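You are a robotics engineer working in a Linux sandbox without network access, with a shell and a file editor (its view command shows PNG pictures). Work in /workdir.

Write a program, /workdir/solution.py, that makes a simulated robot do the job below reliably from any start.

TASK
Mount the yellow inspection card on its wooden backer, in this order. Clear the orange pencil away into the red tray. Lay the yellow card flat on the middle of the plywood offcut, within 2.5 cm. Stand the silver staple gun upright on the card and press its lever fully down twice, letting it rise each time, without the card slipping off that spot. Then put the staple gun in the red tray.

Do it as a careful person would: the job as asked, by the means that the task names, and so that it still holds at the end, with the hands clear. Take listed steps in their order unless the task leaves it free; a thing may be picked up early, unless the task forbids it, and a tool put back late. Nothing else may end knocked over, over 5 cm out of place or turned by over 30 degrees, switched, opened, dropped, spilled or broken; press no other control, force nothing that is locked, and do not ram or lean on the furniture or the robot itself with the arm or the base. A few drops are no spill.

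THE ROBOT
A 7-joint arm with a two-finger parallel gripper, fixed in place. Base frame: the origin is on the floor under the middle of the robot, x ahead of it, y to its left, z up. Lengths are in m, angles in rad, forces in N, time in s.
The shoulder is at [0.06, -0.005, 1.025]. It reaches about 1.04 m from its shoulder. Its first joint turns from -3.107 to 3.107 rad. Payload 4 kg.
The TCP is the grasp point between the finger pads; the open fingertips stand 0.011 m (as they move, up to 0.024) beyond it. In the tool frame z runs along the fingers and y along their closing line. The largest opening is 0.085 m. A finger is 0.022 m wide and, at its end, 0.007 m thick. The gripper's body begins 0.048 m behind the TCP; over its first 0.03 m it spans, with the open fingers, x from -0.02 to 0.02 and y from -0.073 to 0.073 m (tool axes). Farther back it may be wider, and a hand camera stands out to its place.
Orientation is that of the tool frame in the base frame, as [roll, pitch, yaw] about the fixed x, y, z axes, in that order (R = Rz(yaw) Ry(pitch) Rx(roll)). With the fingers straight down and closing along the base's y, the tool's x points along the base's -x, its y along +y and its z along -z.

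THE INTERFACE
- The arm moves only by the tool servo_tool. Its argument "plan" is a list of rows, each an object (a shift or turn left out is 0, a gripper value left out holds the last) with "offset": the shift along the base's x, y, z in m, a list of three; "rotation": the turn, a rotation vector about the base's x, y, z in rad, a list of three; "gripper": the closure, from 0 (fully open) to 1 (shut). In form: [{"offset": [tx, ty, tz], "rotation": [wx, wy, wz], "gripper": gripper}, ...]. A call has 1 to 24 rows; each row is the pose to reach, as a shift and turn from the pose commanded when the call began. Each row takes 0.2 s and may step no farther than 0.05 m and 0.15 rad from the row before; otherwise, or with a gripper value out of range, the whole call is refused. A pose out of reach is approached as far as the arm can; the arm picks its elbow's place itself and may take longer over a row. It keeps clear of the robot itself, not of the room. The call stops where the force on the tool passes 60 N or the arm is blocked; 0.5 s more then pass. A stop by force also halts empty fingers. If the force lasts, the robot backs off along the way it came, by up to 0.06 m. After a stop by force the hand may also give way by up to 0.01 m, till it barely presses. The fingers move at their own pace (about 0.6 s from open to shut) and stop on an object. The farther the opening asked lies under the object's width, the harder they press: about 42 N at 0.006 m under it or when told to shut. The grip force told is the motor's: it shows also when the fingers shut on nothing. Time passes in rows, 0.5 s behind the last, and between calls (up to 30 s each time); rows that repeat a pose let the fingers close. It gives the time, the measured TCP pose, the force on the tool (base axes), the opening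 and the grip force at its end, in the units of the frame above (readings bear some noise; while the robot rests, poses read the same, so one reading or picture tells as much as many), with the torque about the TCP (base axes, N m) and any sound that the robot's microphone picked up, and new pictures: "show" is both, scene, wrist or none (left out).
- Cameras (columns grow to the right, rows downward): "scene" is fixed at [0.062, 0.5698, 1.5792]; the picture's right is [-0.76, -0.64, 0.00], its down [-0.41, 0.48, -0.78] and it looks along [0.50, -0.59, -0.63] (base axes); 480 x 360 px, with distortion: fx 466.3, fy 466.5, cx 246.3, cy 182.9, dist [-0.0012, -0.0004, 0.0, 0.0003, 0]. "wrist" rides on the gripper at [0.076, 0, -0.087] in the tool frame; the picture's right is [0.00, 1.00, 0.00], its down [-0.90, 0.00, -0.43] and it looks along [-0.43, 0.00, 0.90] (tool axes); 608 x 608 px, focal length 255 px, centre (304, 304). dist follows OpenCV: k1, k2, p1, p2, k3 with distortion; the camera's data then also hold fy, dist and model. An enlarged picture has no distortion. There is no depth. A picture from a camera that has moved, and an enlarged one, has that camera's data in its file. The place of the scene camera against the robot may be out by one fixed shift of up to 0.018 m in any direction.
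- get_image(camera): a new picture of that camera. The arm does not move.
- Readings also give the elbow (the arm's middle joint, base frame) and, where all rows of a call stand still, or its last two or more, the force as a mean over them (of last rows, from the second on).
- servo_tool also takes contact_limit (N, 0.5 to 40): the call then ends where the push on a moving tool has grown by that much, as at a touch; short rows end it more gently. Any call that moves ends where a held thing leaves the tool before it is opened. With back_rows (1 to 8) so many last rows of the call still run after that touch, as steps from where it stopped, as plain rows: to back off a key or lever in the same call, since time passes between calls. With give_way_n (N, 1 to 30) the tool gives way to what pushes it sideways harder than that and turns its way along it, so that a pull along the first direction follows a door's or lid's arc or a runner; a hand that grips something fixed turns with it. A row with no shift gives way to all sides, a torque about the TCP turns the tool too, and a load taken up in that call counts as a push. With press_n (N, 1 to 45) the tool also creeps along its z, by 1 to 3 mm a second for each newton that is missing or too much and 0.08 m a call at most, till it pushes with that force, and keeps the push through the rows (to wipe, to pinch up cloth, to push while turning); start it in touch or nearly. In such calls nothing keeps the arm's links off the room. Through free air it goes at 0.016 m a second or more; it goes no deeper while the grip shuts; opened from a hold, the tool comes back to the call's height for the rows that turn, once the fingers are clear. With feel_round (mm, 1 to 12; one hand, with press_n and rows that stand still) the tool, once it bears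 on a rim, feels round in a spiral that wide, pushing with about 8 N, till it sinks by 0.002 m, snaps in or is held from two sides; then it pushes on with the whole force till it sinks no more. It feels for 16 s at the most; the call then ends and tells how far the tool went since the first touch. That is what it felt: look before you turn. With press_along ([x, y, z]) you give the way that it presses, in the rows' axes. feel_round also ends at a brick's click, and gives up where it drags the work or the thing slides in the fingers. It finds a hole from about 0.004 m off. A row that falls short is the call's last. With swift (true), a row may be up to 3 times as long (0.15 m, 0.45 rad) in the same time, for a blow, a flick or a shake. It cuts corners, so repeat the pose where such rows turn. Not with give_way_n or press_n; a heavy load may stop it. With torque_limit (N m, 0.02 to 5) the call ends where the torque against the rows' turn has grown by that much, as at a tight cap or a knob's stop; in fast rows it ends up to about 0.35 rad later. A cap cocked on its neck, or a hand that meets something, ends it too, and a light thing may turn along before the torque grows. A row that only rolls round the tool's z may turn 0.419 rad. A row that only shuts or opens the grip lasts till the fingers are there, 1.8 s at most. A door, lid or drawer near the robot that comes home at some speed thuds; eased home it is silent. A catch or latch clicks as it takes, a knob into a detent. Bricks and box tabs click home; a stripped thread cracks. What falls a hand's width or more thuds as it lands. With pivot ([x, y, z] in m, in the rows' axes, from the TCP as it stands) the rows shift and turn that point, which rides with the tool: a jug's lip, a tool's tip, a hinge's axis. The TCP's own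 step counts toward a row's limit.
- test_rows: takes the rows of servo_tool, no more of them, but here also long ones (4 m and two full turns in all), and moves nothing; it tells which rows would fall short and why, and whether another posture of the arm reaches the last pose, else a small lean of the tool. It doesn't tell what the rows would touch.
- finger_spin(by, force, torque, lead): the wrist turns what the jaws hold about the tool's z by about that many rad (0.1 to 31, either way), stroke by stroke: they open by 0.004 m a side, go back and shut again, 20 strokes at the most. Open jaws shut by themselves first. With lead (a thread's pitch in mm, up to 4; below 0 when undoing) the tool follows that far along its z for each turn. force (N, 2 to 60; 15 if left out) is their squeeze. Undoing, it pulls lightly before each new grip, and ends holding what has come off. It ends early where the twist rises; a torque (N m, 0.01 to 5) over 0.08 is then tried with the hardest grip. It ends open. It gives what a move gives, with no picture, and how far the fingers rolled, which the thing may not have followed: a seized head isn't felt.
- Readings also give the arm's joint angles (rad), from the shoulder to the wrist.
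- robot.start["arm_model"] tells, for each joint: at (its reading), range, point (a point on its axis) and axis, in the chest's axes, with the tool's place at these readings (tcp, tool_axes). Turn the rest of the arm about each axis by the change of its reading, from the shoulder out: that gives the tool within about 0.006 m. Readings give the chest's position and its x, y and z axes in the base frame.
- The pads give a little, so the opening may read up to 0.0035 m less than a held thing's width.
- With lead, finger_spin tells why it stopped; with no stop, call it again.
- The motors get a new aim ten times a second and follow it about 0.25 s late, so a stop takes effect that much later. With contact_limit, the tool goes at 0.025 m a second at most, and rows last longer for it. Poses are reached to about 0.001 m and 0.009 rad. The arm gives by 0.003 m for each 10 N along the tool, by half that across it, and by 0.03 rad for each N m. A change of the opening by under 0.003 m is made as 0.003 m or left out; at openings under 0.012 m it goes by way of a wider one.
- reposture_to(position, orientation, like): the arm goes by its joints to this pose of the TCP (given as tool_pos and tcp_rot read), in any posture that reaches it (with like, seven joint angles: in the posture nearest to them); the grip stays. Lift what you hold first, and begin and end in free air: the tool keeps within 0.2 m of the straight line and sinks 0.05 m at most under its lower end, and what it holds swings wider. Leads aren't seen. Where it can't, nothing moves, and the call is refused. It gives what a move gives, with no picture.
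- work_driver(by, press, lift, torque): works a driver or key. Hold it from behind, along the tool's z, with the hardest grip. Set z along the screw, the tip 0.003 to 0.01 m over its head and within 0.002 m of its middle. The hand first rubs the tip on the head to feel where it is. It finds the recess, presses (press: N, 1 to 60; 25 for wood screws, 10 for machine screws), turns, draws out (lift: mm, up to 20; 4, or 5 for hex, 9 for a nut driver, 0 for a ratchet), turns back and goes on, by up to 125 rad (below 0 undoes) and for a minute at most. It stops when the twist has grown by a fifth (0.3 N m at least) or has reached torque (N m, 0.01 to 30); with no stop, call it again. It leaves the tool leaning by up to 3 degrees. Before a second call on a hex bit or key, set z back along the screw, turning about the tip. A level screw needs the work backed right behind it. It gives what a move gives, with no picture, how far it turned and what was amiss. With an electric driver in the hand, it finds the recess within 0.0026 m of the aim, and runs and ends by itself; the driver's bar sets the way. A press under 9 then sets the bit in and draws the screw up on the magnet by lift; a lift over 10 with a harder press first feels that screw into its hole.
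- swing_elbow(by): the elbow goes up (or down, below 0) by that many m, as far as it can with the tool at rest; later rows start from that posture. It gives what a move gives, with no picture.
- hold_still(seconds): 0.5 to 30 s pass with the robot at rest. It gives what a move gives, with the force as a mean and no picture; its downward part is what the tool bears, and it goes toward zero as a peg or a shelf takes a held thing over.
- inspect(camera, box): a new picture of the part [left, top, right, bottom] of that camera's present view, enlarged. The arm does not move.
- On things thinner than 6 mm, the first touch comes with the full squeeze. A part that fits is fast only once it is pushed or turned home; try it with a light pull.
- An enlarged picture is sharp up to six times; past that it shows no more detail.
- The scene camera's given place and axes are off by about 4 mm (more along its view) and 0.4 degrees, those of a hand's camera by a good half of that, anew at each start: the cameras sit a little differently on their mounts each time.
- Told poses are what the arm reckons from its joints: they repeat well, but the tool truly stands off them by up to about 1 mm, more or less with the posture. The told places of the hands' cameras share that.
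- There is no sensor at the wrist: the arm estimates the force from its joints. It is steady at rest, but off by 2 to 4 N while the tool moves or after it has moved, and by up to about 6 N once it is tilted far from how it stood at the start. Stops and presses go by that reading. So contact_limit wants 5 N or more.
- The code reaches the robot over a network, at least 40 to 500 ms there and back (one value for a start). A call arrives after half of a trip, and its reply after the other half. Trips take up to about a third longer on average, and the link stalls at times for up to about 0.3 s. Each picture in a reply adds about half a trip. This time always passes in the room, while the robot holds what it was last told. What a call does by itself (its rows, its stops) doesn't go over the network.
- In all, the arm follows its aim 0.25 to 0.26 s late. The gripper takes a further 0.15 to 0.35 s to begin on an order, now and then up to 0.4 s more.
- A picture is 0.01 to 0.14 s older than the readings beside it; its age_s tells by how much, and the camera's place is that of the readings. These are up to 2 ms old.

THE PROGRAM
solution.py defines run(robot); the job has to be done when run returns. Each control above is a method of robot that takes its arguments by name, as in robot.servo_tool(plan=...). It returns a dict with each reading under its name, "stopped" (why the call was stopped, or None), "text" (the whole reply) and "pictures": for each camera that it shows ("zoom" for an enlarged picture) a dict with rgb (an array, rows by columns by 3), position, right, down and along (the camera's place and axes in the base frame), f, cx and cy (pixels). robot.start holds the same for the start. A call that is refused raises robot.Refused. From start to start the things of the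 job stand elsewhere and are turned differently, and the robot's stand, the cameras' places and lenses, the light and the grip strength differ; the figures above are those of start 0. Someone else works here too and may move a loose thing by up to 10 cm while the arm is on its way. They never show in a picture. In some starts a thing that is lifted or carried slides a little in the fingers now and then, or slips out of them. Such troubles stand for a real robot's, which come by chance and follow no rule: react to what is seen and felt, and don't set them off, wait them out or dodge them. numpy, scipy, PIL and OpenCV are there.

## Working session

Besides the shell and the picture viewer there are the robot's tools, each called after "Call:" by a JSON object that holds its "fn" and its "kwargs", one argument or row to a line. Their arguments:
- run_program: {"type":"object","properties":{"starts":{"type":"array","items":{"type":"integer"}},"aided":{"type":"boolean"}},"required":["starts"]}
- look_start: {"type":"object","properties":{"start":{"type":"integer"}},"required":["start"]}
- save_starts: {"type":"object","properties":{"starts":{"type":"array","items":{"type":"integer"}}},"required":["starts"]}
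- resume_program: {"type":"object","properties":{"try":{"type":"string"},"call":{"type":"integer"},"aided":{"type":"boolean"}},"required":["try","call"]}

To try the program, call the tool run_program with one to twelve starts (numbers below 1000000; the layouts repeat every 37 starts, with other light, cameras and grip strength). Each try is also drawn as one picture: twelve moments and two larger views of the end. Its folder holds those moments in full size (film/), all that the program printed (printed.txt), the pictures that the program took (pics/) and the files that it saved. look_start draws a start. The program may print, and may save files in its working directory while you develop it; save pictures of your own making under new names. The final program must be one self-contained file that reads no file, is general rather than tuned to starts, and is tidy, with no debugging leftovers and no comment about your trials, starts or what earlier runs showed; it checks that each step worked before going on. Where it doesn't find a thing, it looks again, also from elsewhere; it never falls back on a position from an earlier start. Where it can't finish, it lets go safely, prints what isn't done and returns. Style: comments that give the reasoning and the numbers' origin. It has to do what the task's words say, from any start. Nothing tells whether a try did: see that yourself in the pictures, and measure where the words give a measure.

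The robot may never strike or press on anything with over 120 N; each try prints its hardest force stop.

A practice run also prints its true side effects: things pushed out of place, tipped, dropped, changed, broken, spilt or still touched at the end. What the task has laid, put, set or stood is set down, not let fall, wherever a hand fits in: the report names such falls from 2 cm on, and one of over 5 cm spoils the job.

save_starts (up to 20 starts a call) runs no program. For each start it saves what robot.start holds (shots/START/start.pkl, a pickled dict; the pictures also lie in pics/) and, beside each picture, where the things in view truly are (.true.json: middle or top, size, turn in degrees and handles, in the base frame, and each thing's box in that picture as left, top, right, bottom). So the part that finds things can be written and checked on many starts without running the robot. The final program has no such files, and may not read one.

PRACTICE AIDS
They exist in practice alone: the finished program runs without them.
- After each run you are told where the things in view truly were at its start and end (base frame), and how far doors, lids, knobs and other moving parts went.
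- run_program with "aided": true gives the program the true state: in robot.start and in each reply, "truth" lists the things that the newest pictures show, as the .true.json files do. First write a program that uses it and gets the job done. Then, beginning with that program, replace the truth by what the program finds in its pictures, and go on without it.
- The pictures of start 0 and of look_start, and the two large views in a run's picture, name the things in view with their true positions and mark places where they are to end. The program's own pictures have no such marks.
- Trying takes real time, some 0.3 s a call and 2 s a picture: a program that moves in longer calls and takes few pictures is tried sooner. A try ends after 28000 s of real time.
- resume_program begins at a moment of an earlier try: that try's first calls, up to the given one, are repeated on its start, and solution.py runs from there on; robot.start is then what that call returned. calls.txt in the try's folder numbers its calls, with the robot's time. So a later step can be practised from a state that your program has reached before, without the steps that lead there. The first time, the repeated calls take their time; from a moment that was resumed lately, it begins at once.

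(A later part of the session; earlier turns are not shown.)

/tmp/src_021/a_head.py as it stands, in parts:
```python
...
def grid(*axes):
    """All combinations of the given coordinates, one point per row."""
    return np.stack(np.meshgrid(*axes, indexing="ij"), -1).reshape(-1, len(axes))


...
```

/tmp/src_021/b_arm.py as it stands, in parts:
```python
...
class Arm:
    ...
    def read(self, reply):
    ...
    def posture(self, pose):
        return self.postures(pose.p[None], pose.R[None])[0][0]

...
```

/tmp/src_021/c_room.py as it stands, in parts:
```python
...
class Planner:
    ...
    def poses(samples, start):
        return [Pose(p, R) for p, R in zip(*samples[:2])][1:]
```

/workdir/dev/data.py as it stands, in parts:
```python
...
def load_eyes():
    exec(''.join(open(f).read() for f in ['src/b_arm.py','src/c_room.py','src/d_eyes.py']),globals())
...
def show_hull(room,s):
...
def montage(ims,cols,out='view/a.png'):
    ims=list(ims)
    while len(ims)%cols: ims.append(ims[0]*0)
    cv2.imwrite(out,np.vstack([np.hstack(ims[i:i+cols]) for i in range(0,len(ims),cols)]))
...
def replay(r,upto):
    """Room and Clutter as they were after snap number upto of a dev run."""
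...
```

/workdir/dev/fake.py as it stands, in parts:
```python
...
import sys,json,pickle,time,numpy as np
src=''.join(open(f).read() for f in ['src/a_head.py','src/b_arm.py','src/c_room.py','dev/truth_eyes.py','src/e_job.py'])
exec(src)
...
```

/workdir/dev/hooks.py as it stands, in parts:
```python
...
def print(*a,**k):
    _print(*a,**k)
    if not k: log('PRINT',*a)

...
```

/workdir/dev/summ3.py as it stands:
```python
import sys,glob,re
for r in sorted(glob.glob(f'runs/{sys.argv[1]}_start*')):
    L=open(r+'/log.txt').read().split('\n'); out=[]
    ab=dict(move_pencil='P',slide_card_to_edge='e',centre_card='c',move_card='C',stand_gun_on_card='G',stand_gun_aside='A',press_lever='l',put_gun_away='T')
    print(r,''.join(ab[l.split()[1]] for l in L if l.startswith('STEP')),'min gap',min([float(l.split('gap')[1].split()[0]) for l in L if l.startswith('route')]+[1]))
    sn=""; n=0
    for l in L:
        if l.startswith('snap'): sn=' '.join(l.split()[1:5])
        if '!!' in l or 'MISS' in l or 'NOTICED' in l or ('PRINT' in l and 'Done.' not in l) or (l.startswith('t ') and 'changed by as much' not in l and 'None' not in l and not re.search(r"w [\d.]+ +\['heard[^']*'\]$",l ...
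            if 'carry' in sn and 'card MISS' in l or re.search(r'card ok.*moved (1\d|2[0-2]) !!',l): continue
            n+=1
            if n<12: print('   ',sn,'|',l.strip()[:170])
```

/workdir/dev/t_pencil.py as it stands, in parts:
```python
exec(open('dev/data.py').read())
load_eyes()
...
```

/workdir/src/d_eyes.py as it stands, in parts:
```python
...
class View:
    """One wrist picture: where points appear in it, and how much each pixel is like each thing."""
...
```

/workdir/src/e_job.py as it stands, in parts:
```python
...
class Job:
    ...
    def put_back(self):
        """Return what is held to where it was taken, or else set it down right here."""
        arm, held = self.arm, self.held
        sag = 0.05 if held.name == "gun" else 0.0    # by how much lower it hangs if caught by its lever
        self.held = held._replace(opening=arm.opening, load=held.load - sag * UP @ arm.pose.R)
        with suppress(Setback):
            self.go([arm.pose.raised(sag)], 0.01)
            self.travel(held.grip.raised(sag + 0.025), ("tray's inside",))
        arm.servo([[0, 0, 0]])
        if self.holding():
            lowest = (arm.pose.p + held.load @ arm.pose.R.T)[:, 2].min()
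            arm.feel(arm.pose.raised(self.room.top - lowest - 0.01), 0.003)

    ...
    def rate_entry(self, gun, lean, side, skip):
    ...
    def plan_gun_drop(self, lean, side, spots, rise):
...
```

Call:
{"fn": "run_program", "kwargs": {
  "starts": [250,251,252,253,254,255,256,257],
  "aided": true
}}

```text
start 250: the program ran to its end; ended at 502 s after 236 calls; force stops 0; side effects: none; picture: runs/022_start250/film.png
truly, at the start (base frame, m): carpenter pencil middle [0.42, -0.031, 0.902], turned -90.0 degrees; punch list tray top [0.513, 0.258, 0.884], turned -165.0 degrees; inspection placard middle [0.818, -0.138, 0.881], turned 0.0 degrees; plywood offcut middle [0.42, -0.019, 0.889], turned -112.0 degrees; staple gun middle [0.579, -0.124, 0.93], turned -94.0 degrees; staple gun lever middle [0.58, -0.114, 1.003], turned to -0.0 degrees (shut 0.0, open 17.0); impact driver direction switch middle [0.744, 0.049, 1.126], turned to 0.0 degrees (shut 0.0, open 50.0); impact driver middle [0.748, 0.07, 1.028], turned 80.0 degrees; punch list tray middle [0.513, 0.258, 0.91], turned -165.0 degrees; impact driver chuck middle [0.759, 0.134, 1.088], turned to -0.0 degrees (shut 0.0, open 360.0); impact driver trigger middle [0.756, 0.116, 1.029], slid to -0.0 (shut 0.0, open 0.008)
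truly, at the end (base frame, m): carpenter pencil middle [0.492, 0.282, 0.888], turned -165.0 degrees; punch list tray top [0.513, 0.258, 0.884], turned -165.0 degrees; inspection placard middle [0.417, -0.019, 0.899], turned 38.0 degrees; plywood offcut middle [0.421, -0.019, 0.889], turned -112.0 degrees; staple gun middle [0.517, 0.238, 0.934], turned 15.0 degrees; staple gun lever middle [0.508, 0.235, 1.007], turned to -0.0 degrees (shut 0.0, open 17.0); punch list tray middle [0.513, 0.258, 0.91], turned -165.0 degrees; impact driver direction switch middle [0.744, 0.049, 1.126], turned to 0.0 degrees (shut 0.0, open 50.0); impact driver middle [0.748, 0.07, 1.028], turned 80.0 degrees; impact driver trigger middle [0.756, 0.116, 1.029], slid to -0.0 (shut 0.0, open 0.008); impact driver chuck middle [0.759, 0.134, 1.088], turned to -0.0 degrees (shut 0.0, open 360.0)
truly, parts that move: staple gun lever turns from 0 (shut) to 17 (open) degrees: -0 at the start, -0 to 17 on the way, -0 at the end; impact driver direction switch turns from 0 (shut) to 50 (open) degrees: 0 at the start, 0 to 0 on the way, 0 at the end; impact driver chuck turns from 0 (shut) to 360 (open) degrees: -0 at the start, -0 to -0 on the way, -0 at the end; impact driver trigger slides from 0 (shut) to 8 (open) mm: -0 at the start, -0 to -0 on the way, -0 at the end; cordless drill chuck turns from 0 (shut) to 360 (open) degrees: 0 at the start, 0 to 0 on the way, 0 at the end; cordless drill direction switch turns from 0 (shut) to 50 (open) degrees: -0 at the start, -0 to -0 on the way, -0 at the end; cordless drill trigger slides from 0 (shut) to 8 (open) mm: -0 at the start, -0 to -0 on the way, -0 at the end; battery pack release button turns from 0 (shut) to 14 (open) degrees: -0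 at the start, -0 to -0 on the way, -0 at the end
Setback: the gun slid down in the fingers. Looking again.
Done.

start 251: the program ran to its end; ended at 575 s after 282 calls; force stops 0; side effects: none; picture: runs/022_start251/film.png
truly, at the start (base frame, m): carpenter pencil middle [0.42, -0.031, 0.902], turned -90.0 degrees; punch list tray top [0.712, 0.278, 0.884], turned -3.0 degrees; inspection placard middle [0.82, -0.162, 0.881], turned 0.0 degrees; plywood offcut middle [0.42, -0.019, 0.889], turned -112.0 degrees; staple gun middle [0.603, -0.073, 0.93], turned -95.0 degrees; staple gun lever middle [0.604, -0.063, 1.003], turned to -0.0 degrees (shut 0.0, open 17.0); impact driver direction switch middle [0.744, 0.049, 1.126], turned to 0.0 degrees (shut 0.0, open 50.0); impact driver middle [0.748, 0.07, 1.028], turned 80.0 degrees; impact driver chuck middle [0.759, 0.134, 1.088], turned to -0.0 degrees (shut 0.0, open 360.0)
truly, at the end (base frame, m): carpenter pencil middle [0.724, 0.247, 0.888], turned -3.0 degrees; punch list tray top [0.712, 0.278, 0.884], turned -3.0 degrees; inspection placard middle [0.421, -0.021, 0.899], turned 45.0 degrees; plywood offcut middle [0.422, -0.019, 0.889], turned -112.0 degrees; staple gun middle [0.713, 0.289, 0.934], turned 177.0 degrees; staple gun lever middle [0.723, 0.288, 1.007], turned to -0.0 degrees (shut 0.0, open 17.0); impact driver direction switch middle [0.744, 0.049, 1.126], turned to 0.0 degrees (shut 0.0, open 50.0); impact driver middle [0.748, 0.07, 1.028], turned 80.0 degrees; impact driver chuck middle [0.759, 0.134, 1.088], turned to -0.0 degrees (shut 0.0, open 360.0); battery pack middle [0.75, 0.083, 0.909], turned 80.0 degrees
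truly, parts that move: staple gun lever turns from 0 (shut) to 17 (open) degrees: -0 at the start, -0 to 17 on the way, -0 at the end; impact driver direction switch turns from 0 (shut) to 50 (open) degrees: 0 at the start, 0 to 0 on the way, 0 at the end; impact driver chuck turns from 0 (shut) to 360 (open) degrees: -0 at the start, -0 to -0 on the way, -0 at the end; cordless drill chuck turns from 0 (shut) to 360 (open) degrees: 0 at the start, 0 to 0 on the way, 0 at the end; impact driver trigger slides from 0 (shut) to 8 (open) mm: -0 at the start, -0 to -0 on the way, -0 at the end; cordless drill direction switch turns from 0 (shut) to 50 (open) degrees: -0 at the start, -0 to -0 on the way, -0 at the end; cordless drill trigger slides from 0 (shut) to 8 (open) mm: -0 at the start, -0 to -0 on the way, -0 at the end; battery pack release button turns from 0 (shut) to 14 (open) degrees: -0 at the start, -0 to -0 on the way, -0 at the end
Setback: the jaws shut to 0 mm, which is not the card. Looking again.
Setback: the gun slid down in the fingers. Looking again.
Done.

start 252: the program ran to its end; ended at 597 s after 282 calls; force stops 0; side effects: none; picture: runs/022_start252/film.png
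truly, at the start (base frame, m): carpenter pencil middle [0.42, -0.031, 0.902], turned -90.0 degrees; punch list tray top [0.674, 0.279, 0.884], turned 7.0 degrees; inspection placard middle [0.733, -0.142, 0.881], turned 0.0 degrees; plywood offcut middle [0.42, -0.019, 0.889], turned -112.0 degrees; staple gun middle [0.394, 0.17, 0.93], turned 179.0 degrees; staple gun lever middle [0.404, 0.17, 1.003], turned to -0.0 degrees (shut 0.0, open 17.0); impact driver direction switch middle [0.744, 0.049, 1.126], turned to 0.0 degrees (shut 0.0, open 50.0); impact driver chuck middle [0.759, 0.134, 1.088], turned to -0.0 degrees (shut 0.0, open 360.0); impact driver middle [0.748, 0.07, 1.028], turned 80.0 degrees; impact driver trigger middle [0.756, 0.116, 1.029], slid to -0.0 (shut 0.0, open 0.008)
truly, at the end (base frame, m): carpenter pencil middle [0.691, 0.252, 0.888], turned 8.0 degrees; punch list tray top [0.674, 0.279, 0.884], turned 7.0 degrees; inspection placard middle [0.423, -0.017, 0.899], turned 54.0 degrees; plywood offcut middle [0.422, -0.019, 0.889], turned -112.0 degrees; staple gun middle [0.671, 0.298, 0.934], turned -173.0 degrees; staple gun lever middle [0.681, 0.299, 1.007], turned to -0.0 degrees (shut 0.0, open 17.0); impact driver direction switch middle [0.744, 0.049, 1.126], turned to 0.0 degrees (shut 0.0, open 50.0); impact driver middle [0.748, 0.07, 1.028], turned 80.0 degrees; impact driver chuck middle [0.759, 0.134, 1.088], turned to -0.0 degrees (shut 0.0, open 360.0)
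truly, parts that move: staple gun lever turns from 0 (shut) to 17 (open) degrees: -0 at the start, -0 to 17 on the way, -0 at the end; impact driver direction switch turns from 0 (shut) to 50 (open) degrees: 0 at the start, 0 to 0 on the way, 0 at the end; impact driver chuck turns from 0 (shut) to 360 (open) degrees: -0 at the start, -0 to -0 on the way, -0 at the end; impact driver trigger slides from 0 (shut) to 8 (open) mm: -0 at the start, -0 to -0 on the way, -0 at the end; cordless drill chuck turns from 0 (shut) to 360 (open) degrees: 0 at the start, 0 to 0 on the way, 0 at the end; cordless drill direction switch turns from 0 (shut) to 50 (open) degrees: -0 at the start, -0 to -0 on the way, -0 at the end; battery pack release button turns from 0 (shut) to 14 (open) degrees: -0 at the start, -0 to -0 on the way, -0 at the end; end cabinet top drawer slides from 0 (shut) to 400 (open) mm: 0 at the start, 0 to 0 on the way, 0 at the end
Setback: the jaws shut to 0 mm, which is not the card. Looking again.
Setback: the gun slid down in the fingers. Looking again.
Done.

start 253: the program ran to its end; ended at 547 s after 278 calls; force stops 0; side effects: stapler tipped; stapler was dropped, not set down; staple gun was let fall 8 cm into its place; picture: runs/022_start253/film.png
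truly, at the start (base frame, m): carpenter pencil middle [0.42, -0.081, 0.902], turned -90.0 degrees; punch list tray top [0.657, 0.218, 0.884], turned 6.0 degrees; inspection placard middle [0.66, -0.19, 0.881], turned 0.0 degrees; plywood offcut middle [0.42, -0.069, 0.889], turned -112.0 degrees; staple gun middle [0.632, -0.008, 0.93], turned 111.0 degrees; staple gun lever middle [0.636, -0.017, 1.003], turned to -0.0 degrees (shut 0.0, open 17.0); impact driver direction switch middle [0.744, -0.001, 1.126], turned to 0.0 degrees (shut 0.0, open 50.0); impact driver middle [0.748, 0.02, 1.028], turned 80.0 degrees; impact driver chuck middle [0.759, 0.084, 1.088], turned to -0.0 degrees (shut 0.0, open 360.0)
truly, at the end (base frame, m): carpenter pencil middle [0.702, 0.268, 0.888], turned 10.0 degrees; punch list tray top [0.692, 0.237, 0.884], turned 10.0 degrees; inspection placard middle [0.43, -0.066, 0.899], turned 47.0 degrees; plywood offcut middle [0.422, -0.069, 0.889], turned -112.0 degrees; staple gun middle [0.548, 0.081, 0.925], turned 131.0 degrees; staple gun lever middle [0.601, 0.117, 0.962], turned to -0.0 degrees (shut 0.0, open 17.0); impact driver direction switch middle [0.744, -0.001, 1.126], turned to 0.0 degrees (shut 0.0, open 50.0); impact driver chuck middle [0.759, 0.084, 1.088], turned to -0.0 degrees (shut 0.0, open 360.0); impact driver middle [0.748, 0.02, 1.028], turned 80.0 degrees; cordless drill chuck middle [0.822, 0.021, 1.088], turned to 0.0 degrees (shut 0.0, open 360.0); impact driver trigger middle [0.756, 0.066, 1.029], slid to -0.0 (shut 0.0, open 0.008); cordless drill direction switch middle [0.86, -0.083, 1.126], turned to -0.0 degrees (shut 0.0, open 50.0); cordless drill trigger middle [0.837, -0.019, 1.029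], slid to -0.0 (shut 0.0, open 0.008); cordless drill middle [0.852, -0.062, 1.028], turned 110.0 degrees; battery pack middle [0.75, 0.033, 0.909], turned 80.0 degrees; battery pack release button middle [0.76, 0.092, 0.921], turned to -0.0 degrees (shut 0.0, open 14.0)
truly, parts that move: staple gun lever turns from 0 (shut) to 17 (open) degrees: -0 at the start, -0 to 17 on the way, -0 at the end; impact driver direction switch turns from 0 (shut) to 50 (open) degrees: 0 at the start, 0 to 0 on the way, 0 at the end; impact driver chuck turns from 0 (shut) to 360 (open) degrees: -0 at the start, -0 to -0 on the way, -0 at the end; impact driver trigger slides from 0 (shut) to 8 (open) mm: -0 at the start, -0 to -0 on the way, -0 at the end; cordless drill chuck turns from 0 (shut) to 360 (open) degrees: 0 at the start, 0 to 0 on the way, 0 at the end; cordless drill direction switch turns from 0 (shut) to 50 (open) degrees: -0 at the start, -0 to -0 on the way, -0 at the end; cordless drill trigger slides from 0 (shut) to 8 (open) mm: -0 at the start, -0 to -0 on the way, -0 at the end; battery pack release button turns from 0 (shut) to 14 (open) degrees: -0 at the start, -0 to -0 on the way, -0 at the end
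Setback: the gun slipped out of the fingers. Looking again.
Stopped, as the gun cannot be found. Not done: putting the staple gun in the tray.

start 254: the program ran to its end; ended at 502 s after 257 calls; force stops 0; side effects: none; picture: runs/022_start254/film.png
truly, at the start (base frame, m): carpenter pencil middle [0.42, -0.031, 0.902], turned -90.0 degrees; punch list tray top [0.59, 0.25, 0.884], turned 0.0 degrees; inspection placard middle [0.713, -0.145, 0.881], turned 0.0 degrees; plywood offcut middle [0.42, -0.019, 0.889], turned -112.0 degrees; staple gun middle [0.571, -0.016, 0.93], turned 72.0 degrees; staple gun lever middle [0.568, -0.026, 1.003], turned to -0.0 degrees (shut 0.0, open 17.0); impact driver direction switch middle [0.744, 0.049, 1.126], turned to 0.0 degrees (shut 0.0, open 50.0); impact driver middle [0.748, 0.07, 1.028], turned 80.0 degrees; impact driver chuck middle [0.759, 0.134, 1.088], turned to -0.0 degrees (shut 0.0, open 360.0); impact driver trigger middle [0.756, 0.116, 1.029], slid to -0.0 (shut 0.0, open 0.008); punch list tray middle [0.59, 0.25, 0.91], turned 0.0 degrees
truly, at the end (base frame, m): carpenter pencil middle [0.601, 0.28, 0.888], turned 0.0 degrees; punch list tray top [0.59, 0.25, 0.884], turned 0.0 degrees; inspection placard middle [0.423, -0.02, 0.899], turned 39.0 degrees; plywood offcut middle [0.422, -0.019, 0.889], turned -112.0 degrees; staple gun middle [0.589, 0.23, 0.934], turned 180.0 degrees; staple gun lever middle [0.599, 0.23, 1.007], turned to -0.0 degrees (shut 0.0, open 17.0); impact driver direction switch middle [0.744, 0.049, 1.126], turned to 0.0 degrees (shut 0.0, open 50.0); impact driver middle [0.748, 0.07, 1.028], turned 80.0 degrees; impact driver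 trigger middle [0.756, 0.116, 1.029], slid to -0.0 (shut 0.0, open 0.008); impact driver chuck middle [0.759, 0.134, 1.088], turned to -0.0 degrees (shut 0.0, open 360.0); punch list tray middle [0.59, 0.25, 0.91], turned 0.0 degrees; battery pack middle [0.75, 0.083, 0.909], turned 80.0 degrees
truly, parts that move: staple gun lever turns from 0 (shut) to 17 (open) degrees: -0 at the start, -0 to 17 on the way, -0 at the end; impact driver direction switch turns from 0 (shut) to 50 (open) degrees: 0 at the start, 0 to 0 on the way, 0 at the end; impact driver chuck turns from 0 (shut) to 360 (open) degrees: -0 at the start, -0 to -0 on the way, -0 at the end; impact driver trigger slides from 0 (shut) to 8 (open) mm: -0 at the start, -0 to -0 on the way, -0 at the end; cordless drill chuck turns from 0 (shut) to 360 (open) degrees: 0 at the start, 0 to 0 on the way, 0 at the end; cordless drill direction switch turns from 0 (shut) to 50 (open) degrees: -0 at the start, -0 to -0 on the way, -0 at the end; battery pack release button turns from 0 (shut) to 14 (open) degrees: -0 at the start, -0 to -0 on the way, -0 at the end; cordless drill trigger slides from 0 (shut) to 8 (open) mm: -0 at the start, -0 to -0 on the way, -0 at the end
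Done.

start 255: the program ran to its end; ended at 459 s after 237 calls; force stops 0; side effects: none; picture: runs/022_start255/film.png
truly, at the start (base frame, m): carpenter pencil middle [0.42, 0.019, 0.902], turned -90.0 degrees; punch list tray top [0.59, 0.3, 0.884], turned 0.0 degrees; inspection placard middle [0.667, -0.106, 0.881], turned 0.0 degrees; plywood offcut middle [0.42, 0.031, 0.889], turned -112.0 degrees; staple gun middle [0.629, 0.087, 0.93], turned 73.0 degrees; staple gun lever middle [0.626, 0.077, 1.003], turned to -0.0 degrees (shut 0.0, open 17.0); impact driver direction switch middle [0.744, 0.099, 1.126], turned to 0.0 degrees (shut 0.0, open 50.0); impact driver middle [0.748, 0.12, 1.028], turned 80.0 degrees; impact driver chuck middle [0.759, 0.184, 1.088], turned to -0.0 degrees (shut 0.0, open 360.0); impact driver trigger middle [0.756, 0.166, 1.029], slid to -0.0 (shut 0.0, open 0.008)
truly, at the end (base frame, m): carpenter pencil middle [0.578, 0.331, 0.888], turned 180.0 degrees; punch list tray top [0.59, 0.3, 0.884], turned 0.0 degrees; inspection placard middle [0.422, 0.031, 0.899], turned 54.0 degrees; plywood offcut middle [0.423, 0.032, 0.889], turned -112.0 degrees; staple gun middle [0.59, 0.282, 0.934], turned 179.0 degrees; staple gun lever middle [0.6, 0.282, 1.007], turned to -0.0 degrees (shut 0.0, open 17.0); impact driver direction switch middle [0.744, 0.099, 1.126], turned to 0.0 degrees (shut 0.0, open 50.0); impact driver middle [0.748, 0.12, 1.028], turned 80.0 degrees; punch list tray middle [0.59, 0.3, 0.91], turned 0.0 degrees; impact driver trigger middle [0.756, 0.166, 1.029], slid to -0.0 (shut 0.0, open 0.008); impact driver chuck middle [0.759, 0.184, 1.088], turned to -0.0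 degrees (shut 0.0, open 360.0)
truly, parts that move: staple gun lever turns from 0 (shut) to 17 (open) degrees: -0 at the start, -0 to 17 on the way, -0 at the end; impact driver direction switch turns from 0 (shut) to 50 (open) degrees: 0 at the start, 0 to 0 on the way, 0 at the end; impact driver chuck turns from 0 (shut) to 360 (open) degrees: -0 at the start, -0 to -0 on the way, -0 at the end; impact driver trigger slides from 0 (shut) to 8 (open) mm: -0 at the start, -0 to -0 on the way, -0 at the end; cordless drill direction switch turns from 0 (shut) to 50 (open) degrees: -0 at the start, -0 to -0 on the way, -0 at the end; cordless drill chuck turns from 0 (shut) to 360 (open) degrees: 0 at the start, 0 to 0 on the way, 0 at the end; battery pack release button turns from 0 (shut) to 14 (open) degrees: -0 at the start, -0 to -0 on the way, -0 at the end; cordless drill trigger slides from 0 (shut) to 8 (open) mm: -0 at the start, -0 to -0 on the way, -0 at the end
Done.

start 256: the program ran to its end; ended at 410 s after 178 calls; force stops 0; side effects: none; picture: runs/022_start256/film.png
truly, at the start (base frame, m): carpenter pencil middle [0.42, -0.031, 0.902], turned -90.0 degrees; punch list tray top [0.59, 0.25, 0.884], turned 0.0 degrees; inspection placard middle [0.773, -0.143, 0.881], turned 0.0 degrees; plywood offcut middle [0.42, -0.019, 0.889], turned -112.0 degrees; staple gun middle [0.641, -0.06, 0.93], turned 1.0 degrees; staple gun lever middle [0.631, -0.06, 1.003], turned to -0.0 degrees (shut 0.0, open 17.0); punch list tray middle [0.59, 0.25, 0.91], turned 0.0 degrees; impact driver direction switch middle [0.744, 0.049, 1.126], turned to 0.0 degrees (shut 0.0, open 50.0); impact driver chuck middle [0.759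, 0.134, 1.088], turned to -0.0 degrees (shut 0.0, open 360.0); impact driver middle [0.748, 0.07, 1.028], turned 80.0 degrees
truly, at the end (base frame, m): carpenter pencil middle [0.601, 0.28, 0.888], turned 0.0 degrees; punch list tray top [0.59, 0.25, 0.884], turned 0.0 degrees; inspection placard middle [0.42, -0.018, 0.899], turned 54.0 degrees; plywood offcut middle [0.42, -0.019, 0.889], turned -112.0 degrees; staple gun middle [0.641, -0.06, 0.93], turned 1.0 degrees; staple gun lever middle [0.631, -0.06, 1.003], turned to -0.0 degrees (shut 0.0, open 17.0); impact driver direction switch middle [0.744, 0.049, 1.126], turned to 0.0 degrees (shut 0.0, open 50.0); impact driver middle [0.748, 0.07, 1.028], turned 80.0 degrees; cordless drill chuck middle [0.822, 0.071, 1.088], turned to 0.0 degrees (shut 0.0, open 360.0); cordless drill direction switch middle [0.86, -0.033, 1.126], turned to -0.0 degrees (shut 0.0, open 50.0); cordless drill trigger middle [0.837, 0.031, 1.029], slid to -0.0 (shut 0.0, open 0.008); cordless drill middle [0.852, -0.012, 1.028], turned 110.0 degrees; battery pack middle [0.75, 0.083, 0.909], turned 80.0 degrees; battery pack release button middle [0.76, 0.142, 0.921], turned to -0.0 degrees (shut 0.0, open 14.0); battery pack release button middle [0.828, 0.056, 0.921], turned to -0.0 degrees (shut 0.0, open 14.0); battery pack middle [0.848, -0.001, 0.909], turned 110.0 degrees
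truly, parts that move: staple gun lever turns from 0 (shut) to 17 (open) degrees: -0 at the start, -0 to -0 on the way, -0 at the end; impact driver direction switch turns from 0 (shut) to 50 (open) degrees: 0 at the start, 0 to 0 on the way, 0 at the end; impact driver chuck turns from 0 (shut) to 360 (open) degrees: -0 at the start, -0 to -0 on the way, -0 at the end; impact driver trigger slides from 0 (shut) to 8 (open) mm: -0 at the start, -0 to -0 on the way, -0 at the end; cordless drill chuck turns from 0 (shut) to 360 (open) degrees: 0 at the start, 0 to 0 on the way, 0 at the end; cordless drill direction switch turns from 0 (shut) to 50 (open) degrees: -0 at the start, -0 to -0 on the way, -0 at the end; cordless drill trigger slides from 0 (shut) to 8 (open) mm: -0 at the start, -0 to -0 on the way, -0 at the end; battery pack release button turns from 0 (shut) to 14 (open) degrees: -0 at the start, -0 to -0 on the way, -0 at the end
Setback: no room to move the staple gun. Looking again.
Setback: no room to move the staple gun. Looking again.
Setback: no room to move the staple gun. Looking again.
Setback: no room to move the staple gun. Looking again.
Setback: no room to move the staple gun. Looking again.
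Setback: no room to move the staple gun. Looking again.
Stopped, as too many tries went wrong. Not done: standing the staple gun on the card; pressing its lever twice; putting the staple gun in the tray.

start 257: the program ran to its end; ended at 602 s after 274 calls; force stops 0; side effects: none; picture: runs/022_start257/film.png
truly, at the start (base frame, m): carpenter pencil middle [0.42, -0.081, 0.902], turned -90.0 degrees; punch list tray top [0.57, 0.226, 0.884], turned -12.0 degrees; inspection placard middle [0.684, -0.196, 0.881], turned 0.0 degrees; plywood offcut middle [0.42, -0.069, 0.889], turned -112.0 degrees; staple gun middle [0.59, -0.027, 0.93], turned -71.0 degrees; staple gun lever middle [0.587, -0.018, 1.003], turned to -0.0 degrees (shut 0.0, open 17.0)
truly, at the end (base frame, m): carpenter pencil middle [0.595, 0.249, 0.888], turned -12.0 degrees; punch list tray top [0.57, 0.226, 0.884], turned -12.0 degrees; inspection placard middle [0.427, -0.065, 0.899], turned 47.0 degrees; plywood offcut middle [0.422, -0.069, 0.889], turned -113.0 degrees; staple gun middle [0.563, 0.197, 0.934], turned -11.0 degrees; staple gun lever middle [0.553, 0.199, 1.007], turned to -0.0 degrees (shut 0.0, open 17.0); impact driver direction switch middle [0.744, -0.001, 1.126], turned to 0.0 degrees (shut 0.0, open 50.0); impact driver middle [0.748, 0.02, 1.028], turned 80.0 degrees; punch list tray middle [0.57, 0.226, 0.91], turned -12.0 degrees; impact driver chuck middle [0.759, 0.084, 1.088], turned to -0.0 degrees (shut 0.0, open 360.0); impact driver trigger middle [0.756, 0.066, 1.029], slid to -0.0 (shut 0.0, open 0.008); battery pack middle [0.75, 0.033, 0.909], turned 80.0 degrees; battery pack release button middle [0.76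, 0.092, 0.921], turned to -0.0 degrees (shut 0.0, open 14.0); cordless drill chuck middle [0.822, 0.021, 1.088], turned to 0.0 degrees (shut 0.0, open 360.0); cordless drill middle [0.852, -0.062, 1.028], turned 110.0 degrees
truly, parts that move: staple gun lever turns from 0 (shut) to 17 (open) degrees: -0 at the start, -0 to 17 on the way, -0 at the end; impact driver direction switch turns from 0 (shut) to 50 (open) degrees: 0 at the start, 0 to 0 on the way, 0 at the end; impact driver chuck turns from 0 (shut) to 360 (open) degrees: -0 at the start, -0 to -0 on the way, -0 at the end; impact driver trigger slides from 0 (shut) to 8 (open) mm: -0 at the start, -0 to -0 on the way, -0 at the end; cordless drill chuck turns from 0 (shut) to 360 (open) degrees: 0 at the start, 0 to 0 on the way, 0 at the end; cordless drill direction switch turns from 0 (shut) to 50 (open) degrees: -0 at the start, -0 to -0 on the way, -0 at the end; battery pack release button turns from 0 (shut) to 14 (open) degrees: -0 at the start, -0 to -0 on the way, -0 at the end; cordless drill trigger slides from 0 (shut) to 8 (open) mm: -0 at the start, -0 to -0 on the way, -0 at the end
Setback: the jaws shut to 0 mm, which is not the card. Looking again.
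Done.
```

```bash
cd /workdir && python3 dev/summ3.py 022 | cut -c1-200; grep -v "^route\|^t \|elbow\|reposture" runs/022_start256/log.txt | cut -c1-170 | tail -42 | head -30
```

```text
runs/022_start250 PeCcGGllT min gap -1.0
    21 t 262.5 stand_gun_on_card/move_gun/hover_over | PRINT DROP gun at [ 0.53  -0.082  0.957] lowest 0.0359 t 278.3 w 0.0336
    21 t 262.5 stand_gun_on_card/move_gun/hover_over | PRINT regrip 0.0317
    21 t 262.5 stand_gun_on_card/move_gun/hover_over | PRINT Setback: the gun slid down in the fingers. Looking again.
runs/022_start251 PeCeCcGGllT min gap -1.0
    16 t 162.0 locate | PRINT Setback: the jaws shut to 0 mm, which is not the card. Looking again.
    17 t 208.7 locate | card ok [ 0.8083 -0.1433  0.8806] -0 share 0.95 n 107 doubt 0.7 moved 53 !! err [ 1.3 -0.3  0.6] -0.2 tilt 0 edge 57
    27 t 350.8 stand_gun_on_card/move_gun/hover_over | PRINT DROP gun at [ 0.4779 -0.0273  0.9667] lowest 0.0458 t 365.6 w 0.0341
    27 t 350.8 stand_gun_on_card/move_gun/hover_over | PRINT regrip 0.032
    27 t 350.8 stand_gun_on_card/move_gun/hover_over | PRINT Setback: the gun slid down in the fingers. Looking again.
runs/022_start252 PeCeCcGllTT min gap 0.0127
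    16 t 172.8 locate | PRINT Setback: the jaws shut to 0 mm, which is not the card. Looking again.
    17 t 204.7 locate | card ok [ 0.6704 -0.0899  0.8805] 0 share 0.95 n 107 doubt 1.0 moved 100 !! err [0.4 1.1 0.5] 0.2 tilt 0 edge 109
    36 t 463.4 put_gun_away/move_gun/hover_over | PRINT DROP gun at [ 0.4394 -0.031   0.9664] lowest 0.0453 t 480.2 w 0.0392
    36 t 463.4 put_gun_away/move_gun/hover_over | PRINT regrip 0.0315
    36 t 463.4 put_gun_away/move_gun/hover_over | PRINT Setback: the gun slid down in the fingers. Looking again.
    41 t 558.8 put_gun_away/move_gun/carry | tray MISS [0.6742 0.2797 0.8806] 8 share 0.88 n 41 doubt 12.1 err [0.4 0.6 0.6] 0.4 tilt 0
runs/022_start253 PeCGllT min gap 0.0083
    9 t 52.9 _w/move_pencil/hover_over | pencil MISS [ 0.3984 -0.1638  0.8992] 72 share 0.06 n 8 doubt 21.6 err [1.6 4.1 1.2] 0.2 tilt 0
    30 t 338.0 put_gun_away/move_gun/hover_over | PRINT DROP gun at [0.5144 0.0411 0.9986] lowest 0.0771 t 356.9 w 0.0347
    30 t 338.0 put_gun_away/move_gun/hover_over | PRINT regrip 0.0
    30 t 338.0 put_gun_away/move_gun/hover_over | PRINT Setback: the gun slipped out of the fingers. Looking again.
    31 t 371.4 locate | gun MISS [0.6079 0.1094 0.8806] 330 share 0.35 n 43 doubt 3.1 err [-2.5 49.8  9.6] -9.2 tilt 60
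    34 t 384.2 locate/survey | tray ok [0.6929 0.2347 0.8806] 10 share 0.64 n 177 doubt 1.5 moved 36 !! err [ 0.5 -2.5  0.6] 0.4 tilt None
    34 t 384.2 locate/survey | pencil ok [0.6917 0.2635 0.8846] 190 share 0.88 n 285 doubt 1.9 moved 30 !! err [ 1.2 -2.6  0.6] 0.1 tilt 0
    34 t 384.2 locate/survey | gun MISS [0.3099 0.4784 0.8806] 9 share 0.45 n 56 doubt 3.4 err [-2.5 49.8  9.6] -9.2 tilt 60
    38 t 409.1 locate/survey | gun MISS [0.2106 0.5499 0.8806] 172 share 0.41 n 52 doubt 3.6 err [-2.5 49.8  9.6] -9.2 tilt 60
    42 t 431.8 locate | gun MISS [0.6079 0.1096 0.8806] 330 share 0.35 n 44 doubt 3.1 err [-2.5 49.8  9.6] -9.2 tilt 60
    45 t 444.4 locate/survey | gun MISS [0.3101 0.4784 0.8806] 9 share 0.43 n 54 doubt 3.5 err [-2.5 49.8  9.6] -9.2 tilt 60
runs/022_start254 PeCcccGllT min gap 0.0128
    19 t 236.8 locate | PRINT pushed card by [-0.0601  0.0247  0.    ]
    20 t 266.2 locate | card ok [0.3608 0.0066 0.8806] 39 share 0.79 n 89 doubt 1.2 moved 63 !! err [ 0.4 -0.8 -2.4] 0.3 tilt 8 edge 209
runs/022_start255 PeCccGllT min gap -0.0014
    17 t 190.0 locate | PRINT pushed card by [0.0669 0.0049 0.    ]
    18 t 220.5 locate | card ok [0.49   0.0402 0.881 ] 54 share 0.75 n 85 doubt 1.1 moved 65 !! err [-1.3  0.4  1. ] 0.3 tilt 12 edge 189
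runs/022_start256 PeCcGGGGGG min gap 0.024
    17 t 236.5 locate | PRINT pushed card by [0.0342 0.0832 0.    ]
    18 t 270.0 locate | card ok [0.4551 0.0697 0.8969] 54 share 0.94 n 106 doubt 0.9 moved 88 !! err [-1.6  5.  -1.1] -0.0 tilt 0 edge 266
    22 t 312.3 locate | PRINT Setback: no room to move the staple gun. Looking again.
    25 t 327.7 locate | PRINT Setback: no room to move the staple gun. Looking again.
    28 t 343.9 locate | PRINT Setback: no room to move the staple gun. Looking again.
    31 t 360.0 locate | PRINT Setback: no room to move the staple gun. Looking again.
    34 t 375.2 locate | PRINT Setback: no room to move the staple gun. Looking again.
    37 t 390.7 locate | PRINT Setback: no room to move the staple gun. Looking again.
    40 t 405.8 locate | PRINT Stopped, as too many tries went wrong. Not done: standing the staple gun on the card; pressing its lever twice; putting the staple gun in the tray.
runs/022_start257 PeCeCGAGllT min gap 0.0074
    16 t 177.9 locate | PRINT Setback: the jaws shut to 0 mm, which is not the card. Looking again.
    17 t 210.1 locate | card ok [ 0.7364 -0.148   0.8809] 1 share 0.95 n 107 doubt 0.9 moved 96 !! err [1.4 1.  0.9] 0.5 tilt 0 edge 100
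    29 t 394.1 stand_gun_aside/move_gun/carry | PRINT stood aside
snap 27 t 338.2 locate ('card', 'plywood') w 0.0848
   plywood ok [ 0.4162 -0.0163  0.8802] 68 share 0.91 n 71 doubt 1.0 moved 0 err [-1.1 -4.5  0.2] -0.4 tilt 0
   card ok [ 0.416  -0.0152  0.8982] 54 share 0.93 n 105 doubt 0.9 moved 0 err [-0.1  4.9  0.2] 0.1 tilt 0 edge 181
snap 28 t 343.9 locate ('gun',) w 0.0848
   gun ok [ 0.6372 -0.058   0.8802] 1 share 0.92 n 115 doubt 0.9 moved 0 err [-3.8  2.   0.2] 0.2 tilt 0
STEP stand_gun_on_card t 343.9
PRINT Setback: no room to move the staple gun. Looking again.
snap 29 t 349.1 locate ('gun',) w 0.0848
   gun ok [ 0.637  -0.0581  0.8802] 1 share 0.92 n 115 doubt 0.9 moved 0 err [-3.9  2.   0.2] 0.2 tilt 0
snap 30 t 354.7 locate ('card', 'plywood') w 0.0848
   plywood ok [ 0.4162 -0.0164  0.8802] 68 share 0.91 n 73 doubt 1.0 moved 0 err [-1.  -4.5  0.2] -0.4 tilt 0
   card ok [ 0.416  -0.0152  0.8982] 54 share 0.94 n 105 doubt 0.9 moved 0 err [-0.1  4.9  0.2] 0.1 tilt 0 edge 181
snap 31 t 360.0 locate ('gun',) w 0.0848
   gun ok [ 0.6373 -0.0581  0.8802] 1 share 0.91 n 114 doubt 0.9 moved 0 err [-3.7  2.   0.2] 0.2 tilt 0
STEP stand_gun_on_card t 360.0
PRINT Setback: no room to move the staple gun. Looking again.
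snap 32 t 365.2 locate ('gun',) w 0.0848
   gun ok [ 0.6373 -0.0581  0.8802] 1 share 0.91 n 114 doubt 0.9 moved 0 err [-3.7  2.   0.2] 0.2 tilt 0
snap 33 t 370.3 locate ('card', 'plywood') w 0.0848
   plywood ok [ 0.4162 -0.0166  0.8802] 68 share 0.90 n 71 doubt 1.0 moved 0 err [-0.8 -4.4  0.2] -0.3 tilt 0
   card ok [ 0.4159 -0.0155  0.8982] 54 share 0.93 n 105 doubt 0.9 moved 0 err [-0.4  4.8  0.2] 0.1 tilt 0 edge 181
snap 34 t 375.2 locate ('gun',) w 0.0848
   gun ok [ 0.6374 -0.0582  0.8802] 1 share 0.92 n 115 doubt 0.9 moved 0 err [-3.6  1.9  0.2] 0.1 tilt 0
STEP stand_gun_on_card t 375.2
PRINT Setback: no room to move the staple gun. Looking again.
snap 35 t 380.5 locate ('gun',) w 0.0848
   gun ok [ 0.6373 -0.0582  0.8802] 1 share 0.92 n 115 doubt 0.9 moved 0 err [-3.7  1.8  0.2] 0.1 tilt 0
snap 36 t 385.6 locate ('card', 'plywood') w 0.0848
   plywood ok [ 0.4165 -0.0164  0.8802] 68 share 0.90 n 70 doubt 1.0 moved 0 err [-1.1 -4.3  0.2] -0.4 tilt 0
   card ok [ 0.4162 -0.0152  0.8982] 54 share 0.93 n 105 doubt 0.9 moved 0 err [0.  4.7 0.2] 0.1 tilt 0 edge 181
```

View /workdir/runs/022_start256/film.png

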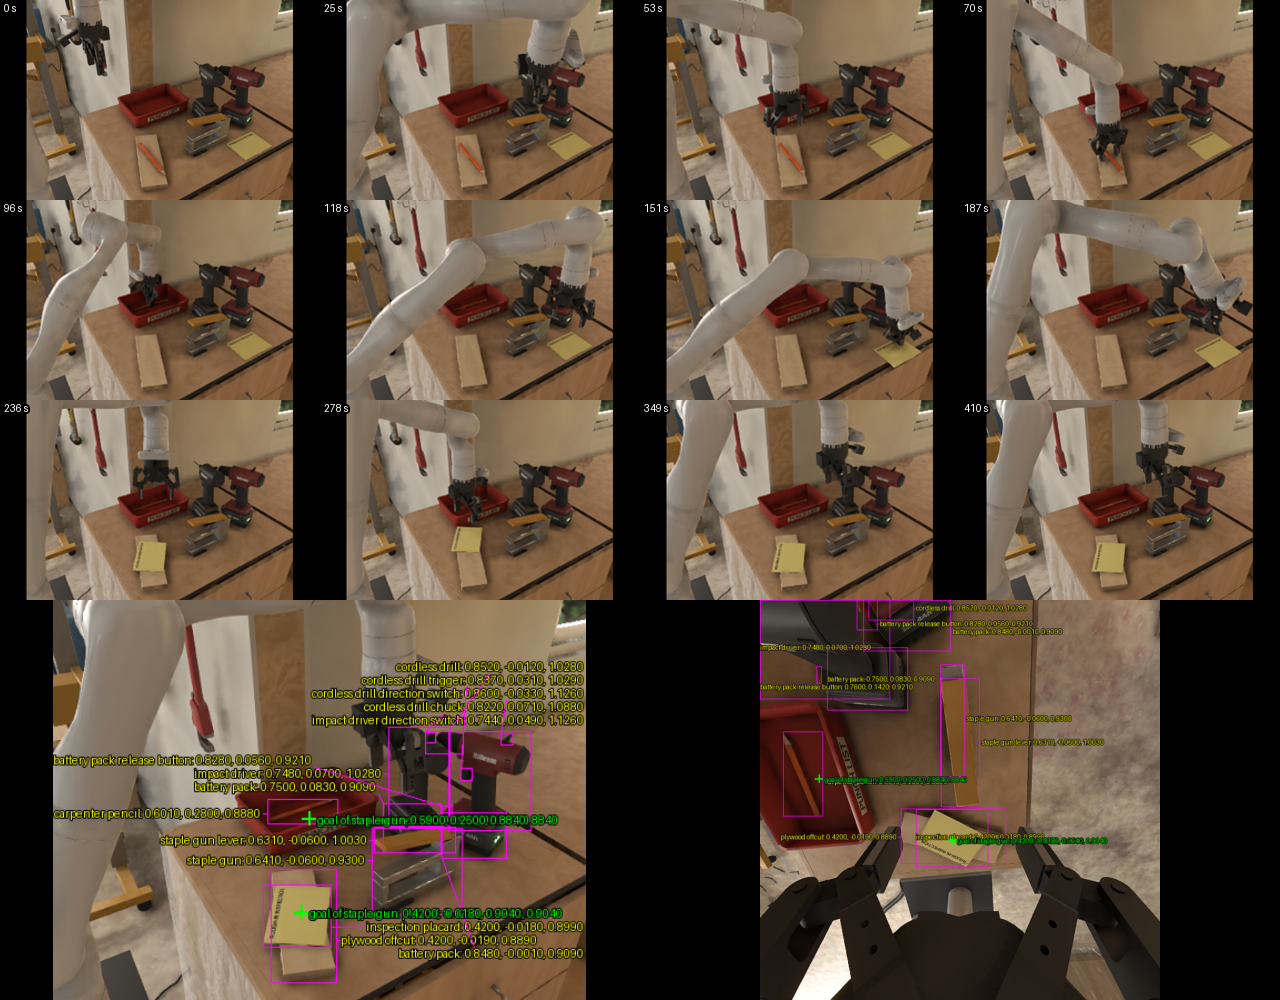

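```bash
cd /workdir && cat > /tmp/r256.py <<'E'
exec(open('dev/data.py').read()); load_eyes(); exec(open('src/e_job.py').read())
r='runs/022_start256'
room,c,D=replay(r,22)
class Rb: pass
rb=Rb(); rb.start=pickle.load(open('shots/34/start.pkl','rb'))
job=Job(rb); job.room=job.planner.room=job.eyes.room=room; job.things=room.things
gun=room.things['gun']; print(gun)
for lean, side in grid([-0.25,-0.1,0.0, 0.1, 0.25, 0.4, 0.55], [0, np.pi]):
    take=job.rate_entry(gun,lean,side,("tray's inside",))
    drops=job.plan_gun_drop(lean,side,job.spots_on_card,0.025)
    print(lean,round(side),'take',round(take.cost,2),round(take.gap,3),np.round(job.arm.posture(take.poses[-1]),2),[(round(d.cost,2),round(d.gap,3)) for d in drops])
montage([show_hull(room,256)],1)
E
python3 /tmp/r256.py; grep -n "gap -1" -B3 -A3 runs/022_start250/log.txt | cut -c1-150
```

```text
Place(x=np.float64(0.6372574108784155), y=np.float64(-0.058163835231360185), z=np.float64(0.8801831743242775), yaw=np.float64(0.020253576487860536))
-0.25 0 take 0.54 0.013 [-0.12  0.55  0.    1.4  -0.04  0.94  0.16] [(np.float64(0.0), np.float64(0.054)), (np.float64(0.0), np.float64(0.055))]
-0.25 3 take 10.71 -1.0 [-0.12  0.55  0.    1.4  -0.04  0.94 -2.98] [(np.float64(0.0), np.float64(0.054)), (np.float64(0.0), np.float64(0.055))]
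-0.1 0 take 2.22 0.002 [-0.11  0.65  0.    1.19 -0.01  1.2   0.13] [(np.float64(0.0), np.float64(0.054)), (np.float64(0.0), np.float64(0.055))]
-0.1 3 take 10.81 -1.0 [-0.11  0.65  0.    1.19 -0.01  1.2  -3.01] [(np.float64(0.0), np.float64(0.054)), (np.float64(0.0), np.float64(0.055))]
0.0 0 take 5.84 -0.014 [-0.1   0.73  0.    1.03 -0.    1.38  0.12] [(np.float64(0.0), np.float64(0.054)), (np.float64(0.0), np.float64(0.055))]
0.0 3 take 10.84 -1.0 [-0.1   0.73  0.    1.03 -0.    1.38 -3.02] [(np.float64(0.0), np.float64(0.054)), (np.float64(0.0), np.float64(0.055))]
0.1 0 take 8.78 -0.022 [-0.09  0.83  0.    0.85  0.01  1.56  0.11] [(np.float64(0.0), np.float64(0.054)), (np.float64(0.0), np.float64(0.055))]
0.1 3 take 11.03 -1.0 [-0.09  0.83  0.    0.85  0.01  1.56 -3.03] [(np.float64(0.0), np.float64(0.054)), (np.float64(0.0), np.float64(0.055))]
0.25 0 take 9.63 -0.024 [-0.08  1.01  0.    0.51  0.03  1.88  0.11] [(np.float64(0.0), np.float64(0.054)), (np.float64(0.0), np.float64(0.055))]
0.25 3 take 13.27 -1.0 [-0.08  1.01  0.    0.51  0.03  1.88 -3.03] [(np.float64(0.0), np.float64(0.054)), (np.float64(0.0), np.float64(0.055))]
0.4 0 take 12.29 -0.026 [-0.08  1.03  0.    0.46  0.04  1.91  0.1 ] [(np.float64(0.0), np.float64(0.054)), (np.float64(0.0), np.float64(0.055))]
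0.4 3 take 15.73 -1.0 [-0.08  1.03  0.    0.46  0.04  1.91 -3.04] [(np.float64(0.0), np.float64(0.054)), (np.float64(0.0), np.float64(0.055))]
0.55 0 take 13.32 -1 [-0.07  1.05  0.    0.42  0.06  1.94  0.09] [(np.float64(0.0), np.float64(0.054)), (np.float64(0.0), np.float64(0.055))]
0.55 3 take 18.22 -1 [-0.07  1.05  0.    0.42  0.06  1.94 -3.05] [(np.float64(0.0), np.float64(0.054)), (np.float64(0.0), np.float64(0.055))]
61-snap 16 t 172.8 locate ('card',) w 0.0851
62-   card ok [ 0.7944 -0.1822  0.8792] -0 share 0.95 n 107 doubt 1.0 moved 0 err [-2.6 -0.2 -0.8] -0.1 tilt 0 edge 18
63-STEP move_card t 172.8
64:route [ 0.7686 -0.2928  0.9327] cost 12.4198 gap -1.0 n 34 cpu 0.8
65-route [ 0.7602 -0.2938  0.9327] cost 0.3251 gap 0.0362 n 12 cpu 0.0
66-route [ 0.4571 -0.0641  0.9738] cost 1.1536 gap 0.0258 n 28 cpu 0.3
67-elbow off 0.0609 -> 0.0386 tcp moved 0.0007 dt 1.3 [-0.84  1.17 -0.18  1.21 -1.55  1.37  0.81]
```

View /workdir/view/a.png

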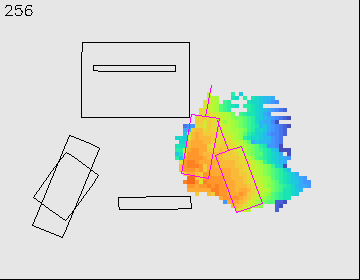

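```bash
cd /workdir && grep -n "snap 8 \|snap 9 \|snap 10 \|snap 11 " -A1 runs/022_start253/log.txt | cut -c1-170; cat > /tmp/p253.py <<'E'
exec(open('dev/data.py').read()); load_eyes()
ims=[]
for i in (8,9,10):
    d=pickle.load(open(f'runs/022_start253/v{i:03d}.pkl','rb')); v=View(d['pic'])
    ims.append(cv2.resize(np.ascontiguousarray(d['pic']['rgb'][...,::-1]),(400,400),interpolation=cv2.INTER_AREA))
    ims.append(cv2.resize(cv2.cvtColor((np.nan_to_num(v.like['pencil'],nan=0.2)*255).astype(np.uint8),cv2.COLOR_GRAY2BGR),(400,400),interpolation=cv2.INTER_AREA))
montage(ims[0::2]+ims[1::2],3)
E
python3 /tmp/p253.py
```

```text
23:snap 8 t 48.6 locate ('pencil',) w 0.0851
24-   pencil ok [ 0.4241 -0.0704  0.8992] 90 share 0.95 n 117 doubt 1.3 moved 4 err [1.6 4.1 1.2] 0.2 tilt 0
--
27:snap 9 t 52.9 _w/move_pencil/hover_over ('pencil',) w 0.0851
28-   pencil MISS [ 0.3984 -0.1638  0.8992] 72 share 0.06 n 8 doubt 21.6 err [1.6 4.1 1.2] 0.2 tilt 0
--
30:snap 10 t 56.3 move_pencil/hover_over/locate ('pencil',) w 0.0851
31-   pencil ok [ 0.4222 -0.0672  0.8992] 90 share 0.95 n 118 doubt 1.3 moved 4 err [-1.6  2.2  1.2] 0.1 tilt 0
--
33:snap 11 t 60.7 _w/move_pencil/hover_over ('pencil',) w 0.0851
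34-   pencil ok [ 0.4236 -0.0673  0.8992] 90 share 0.95 n 117 doubt 1.1 moved 1 err [-1.5  3.6  1.2] 0.2 tilt 0
```

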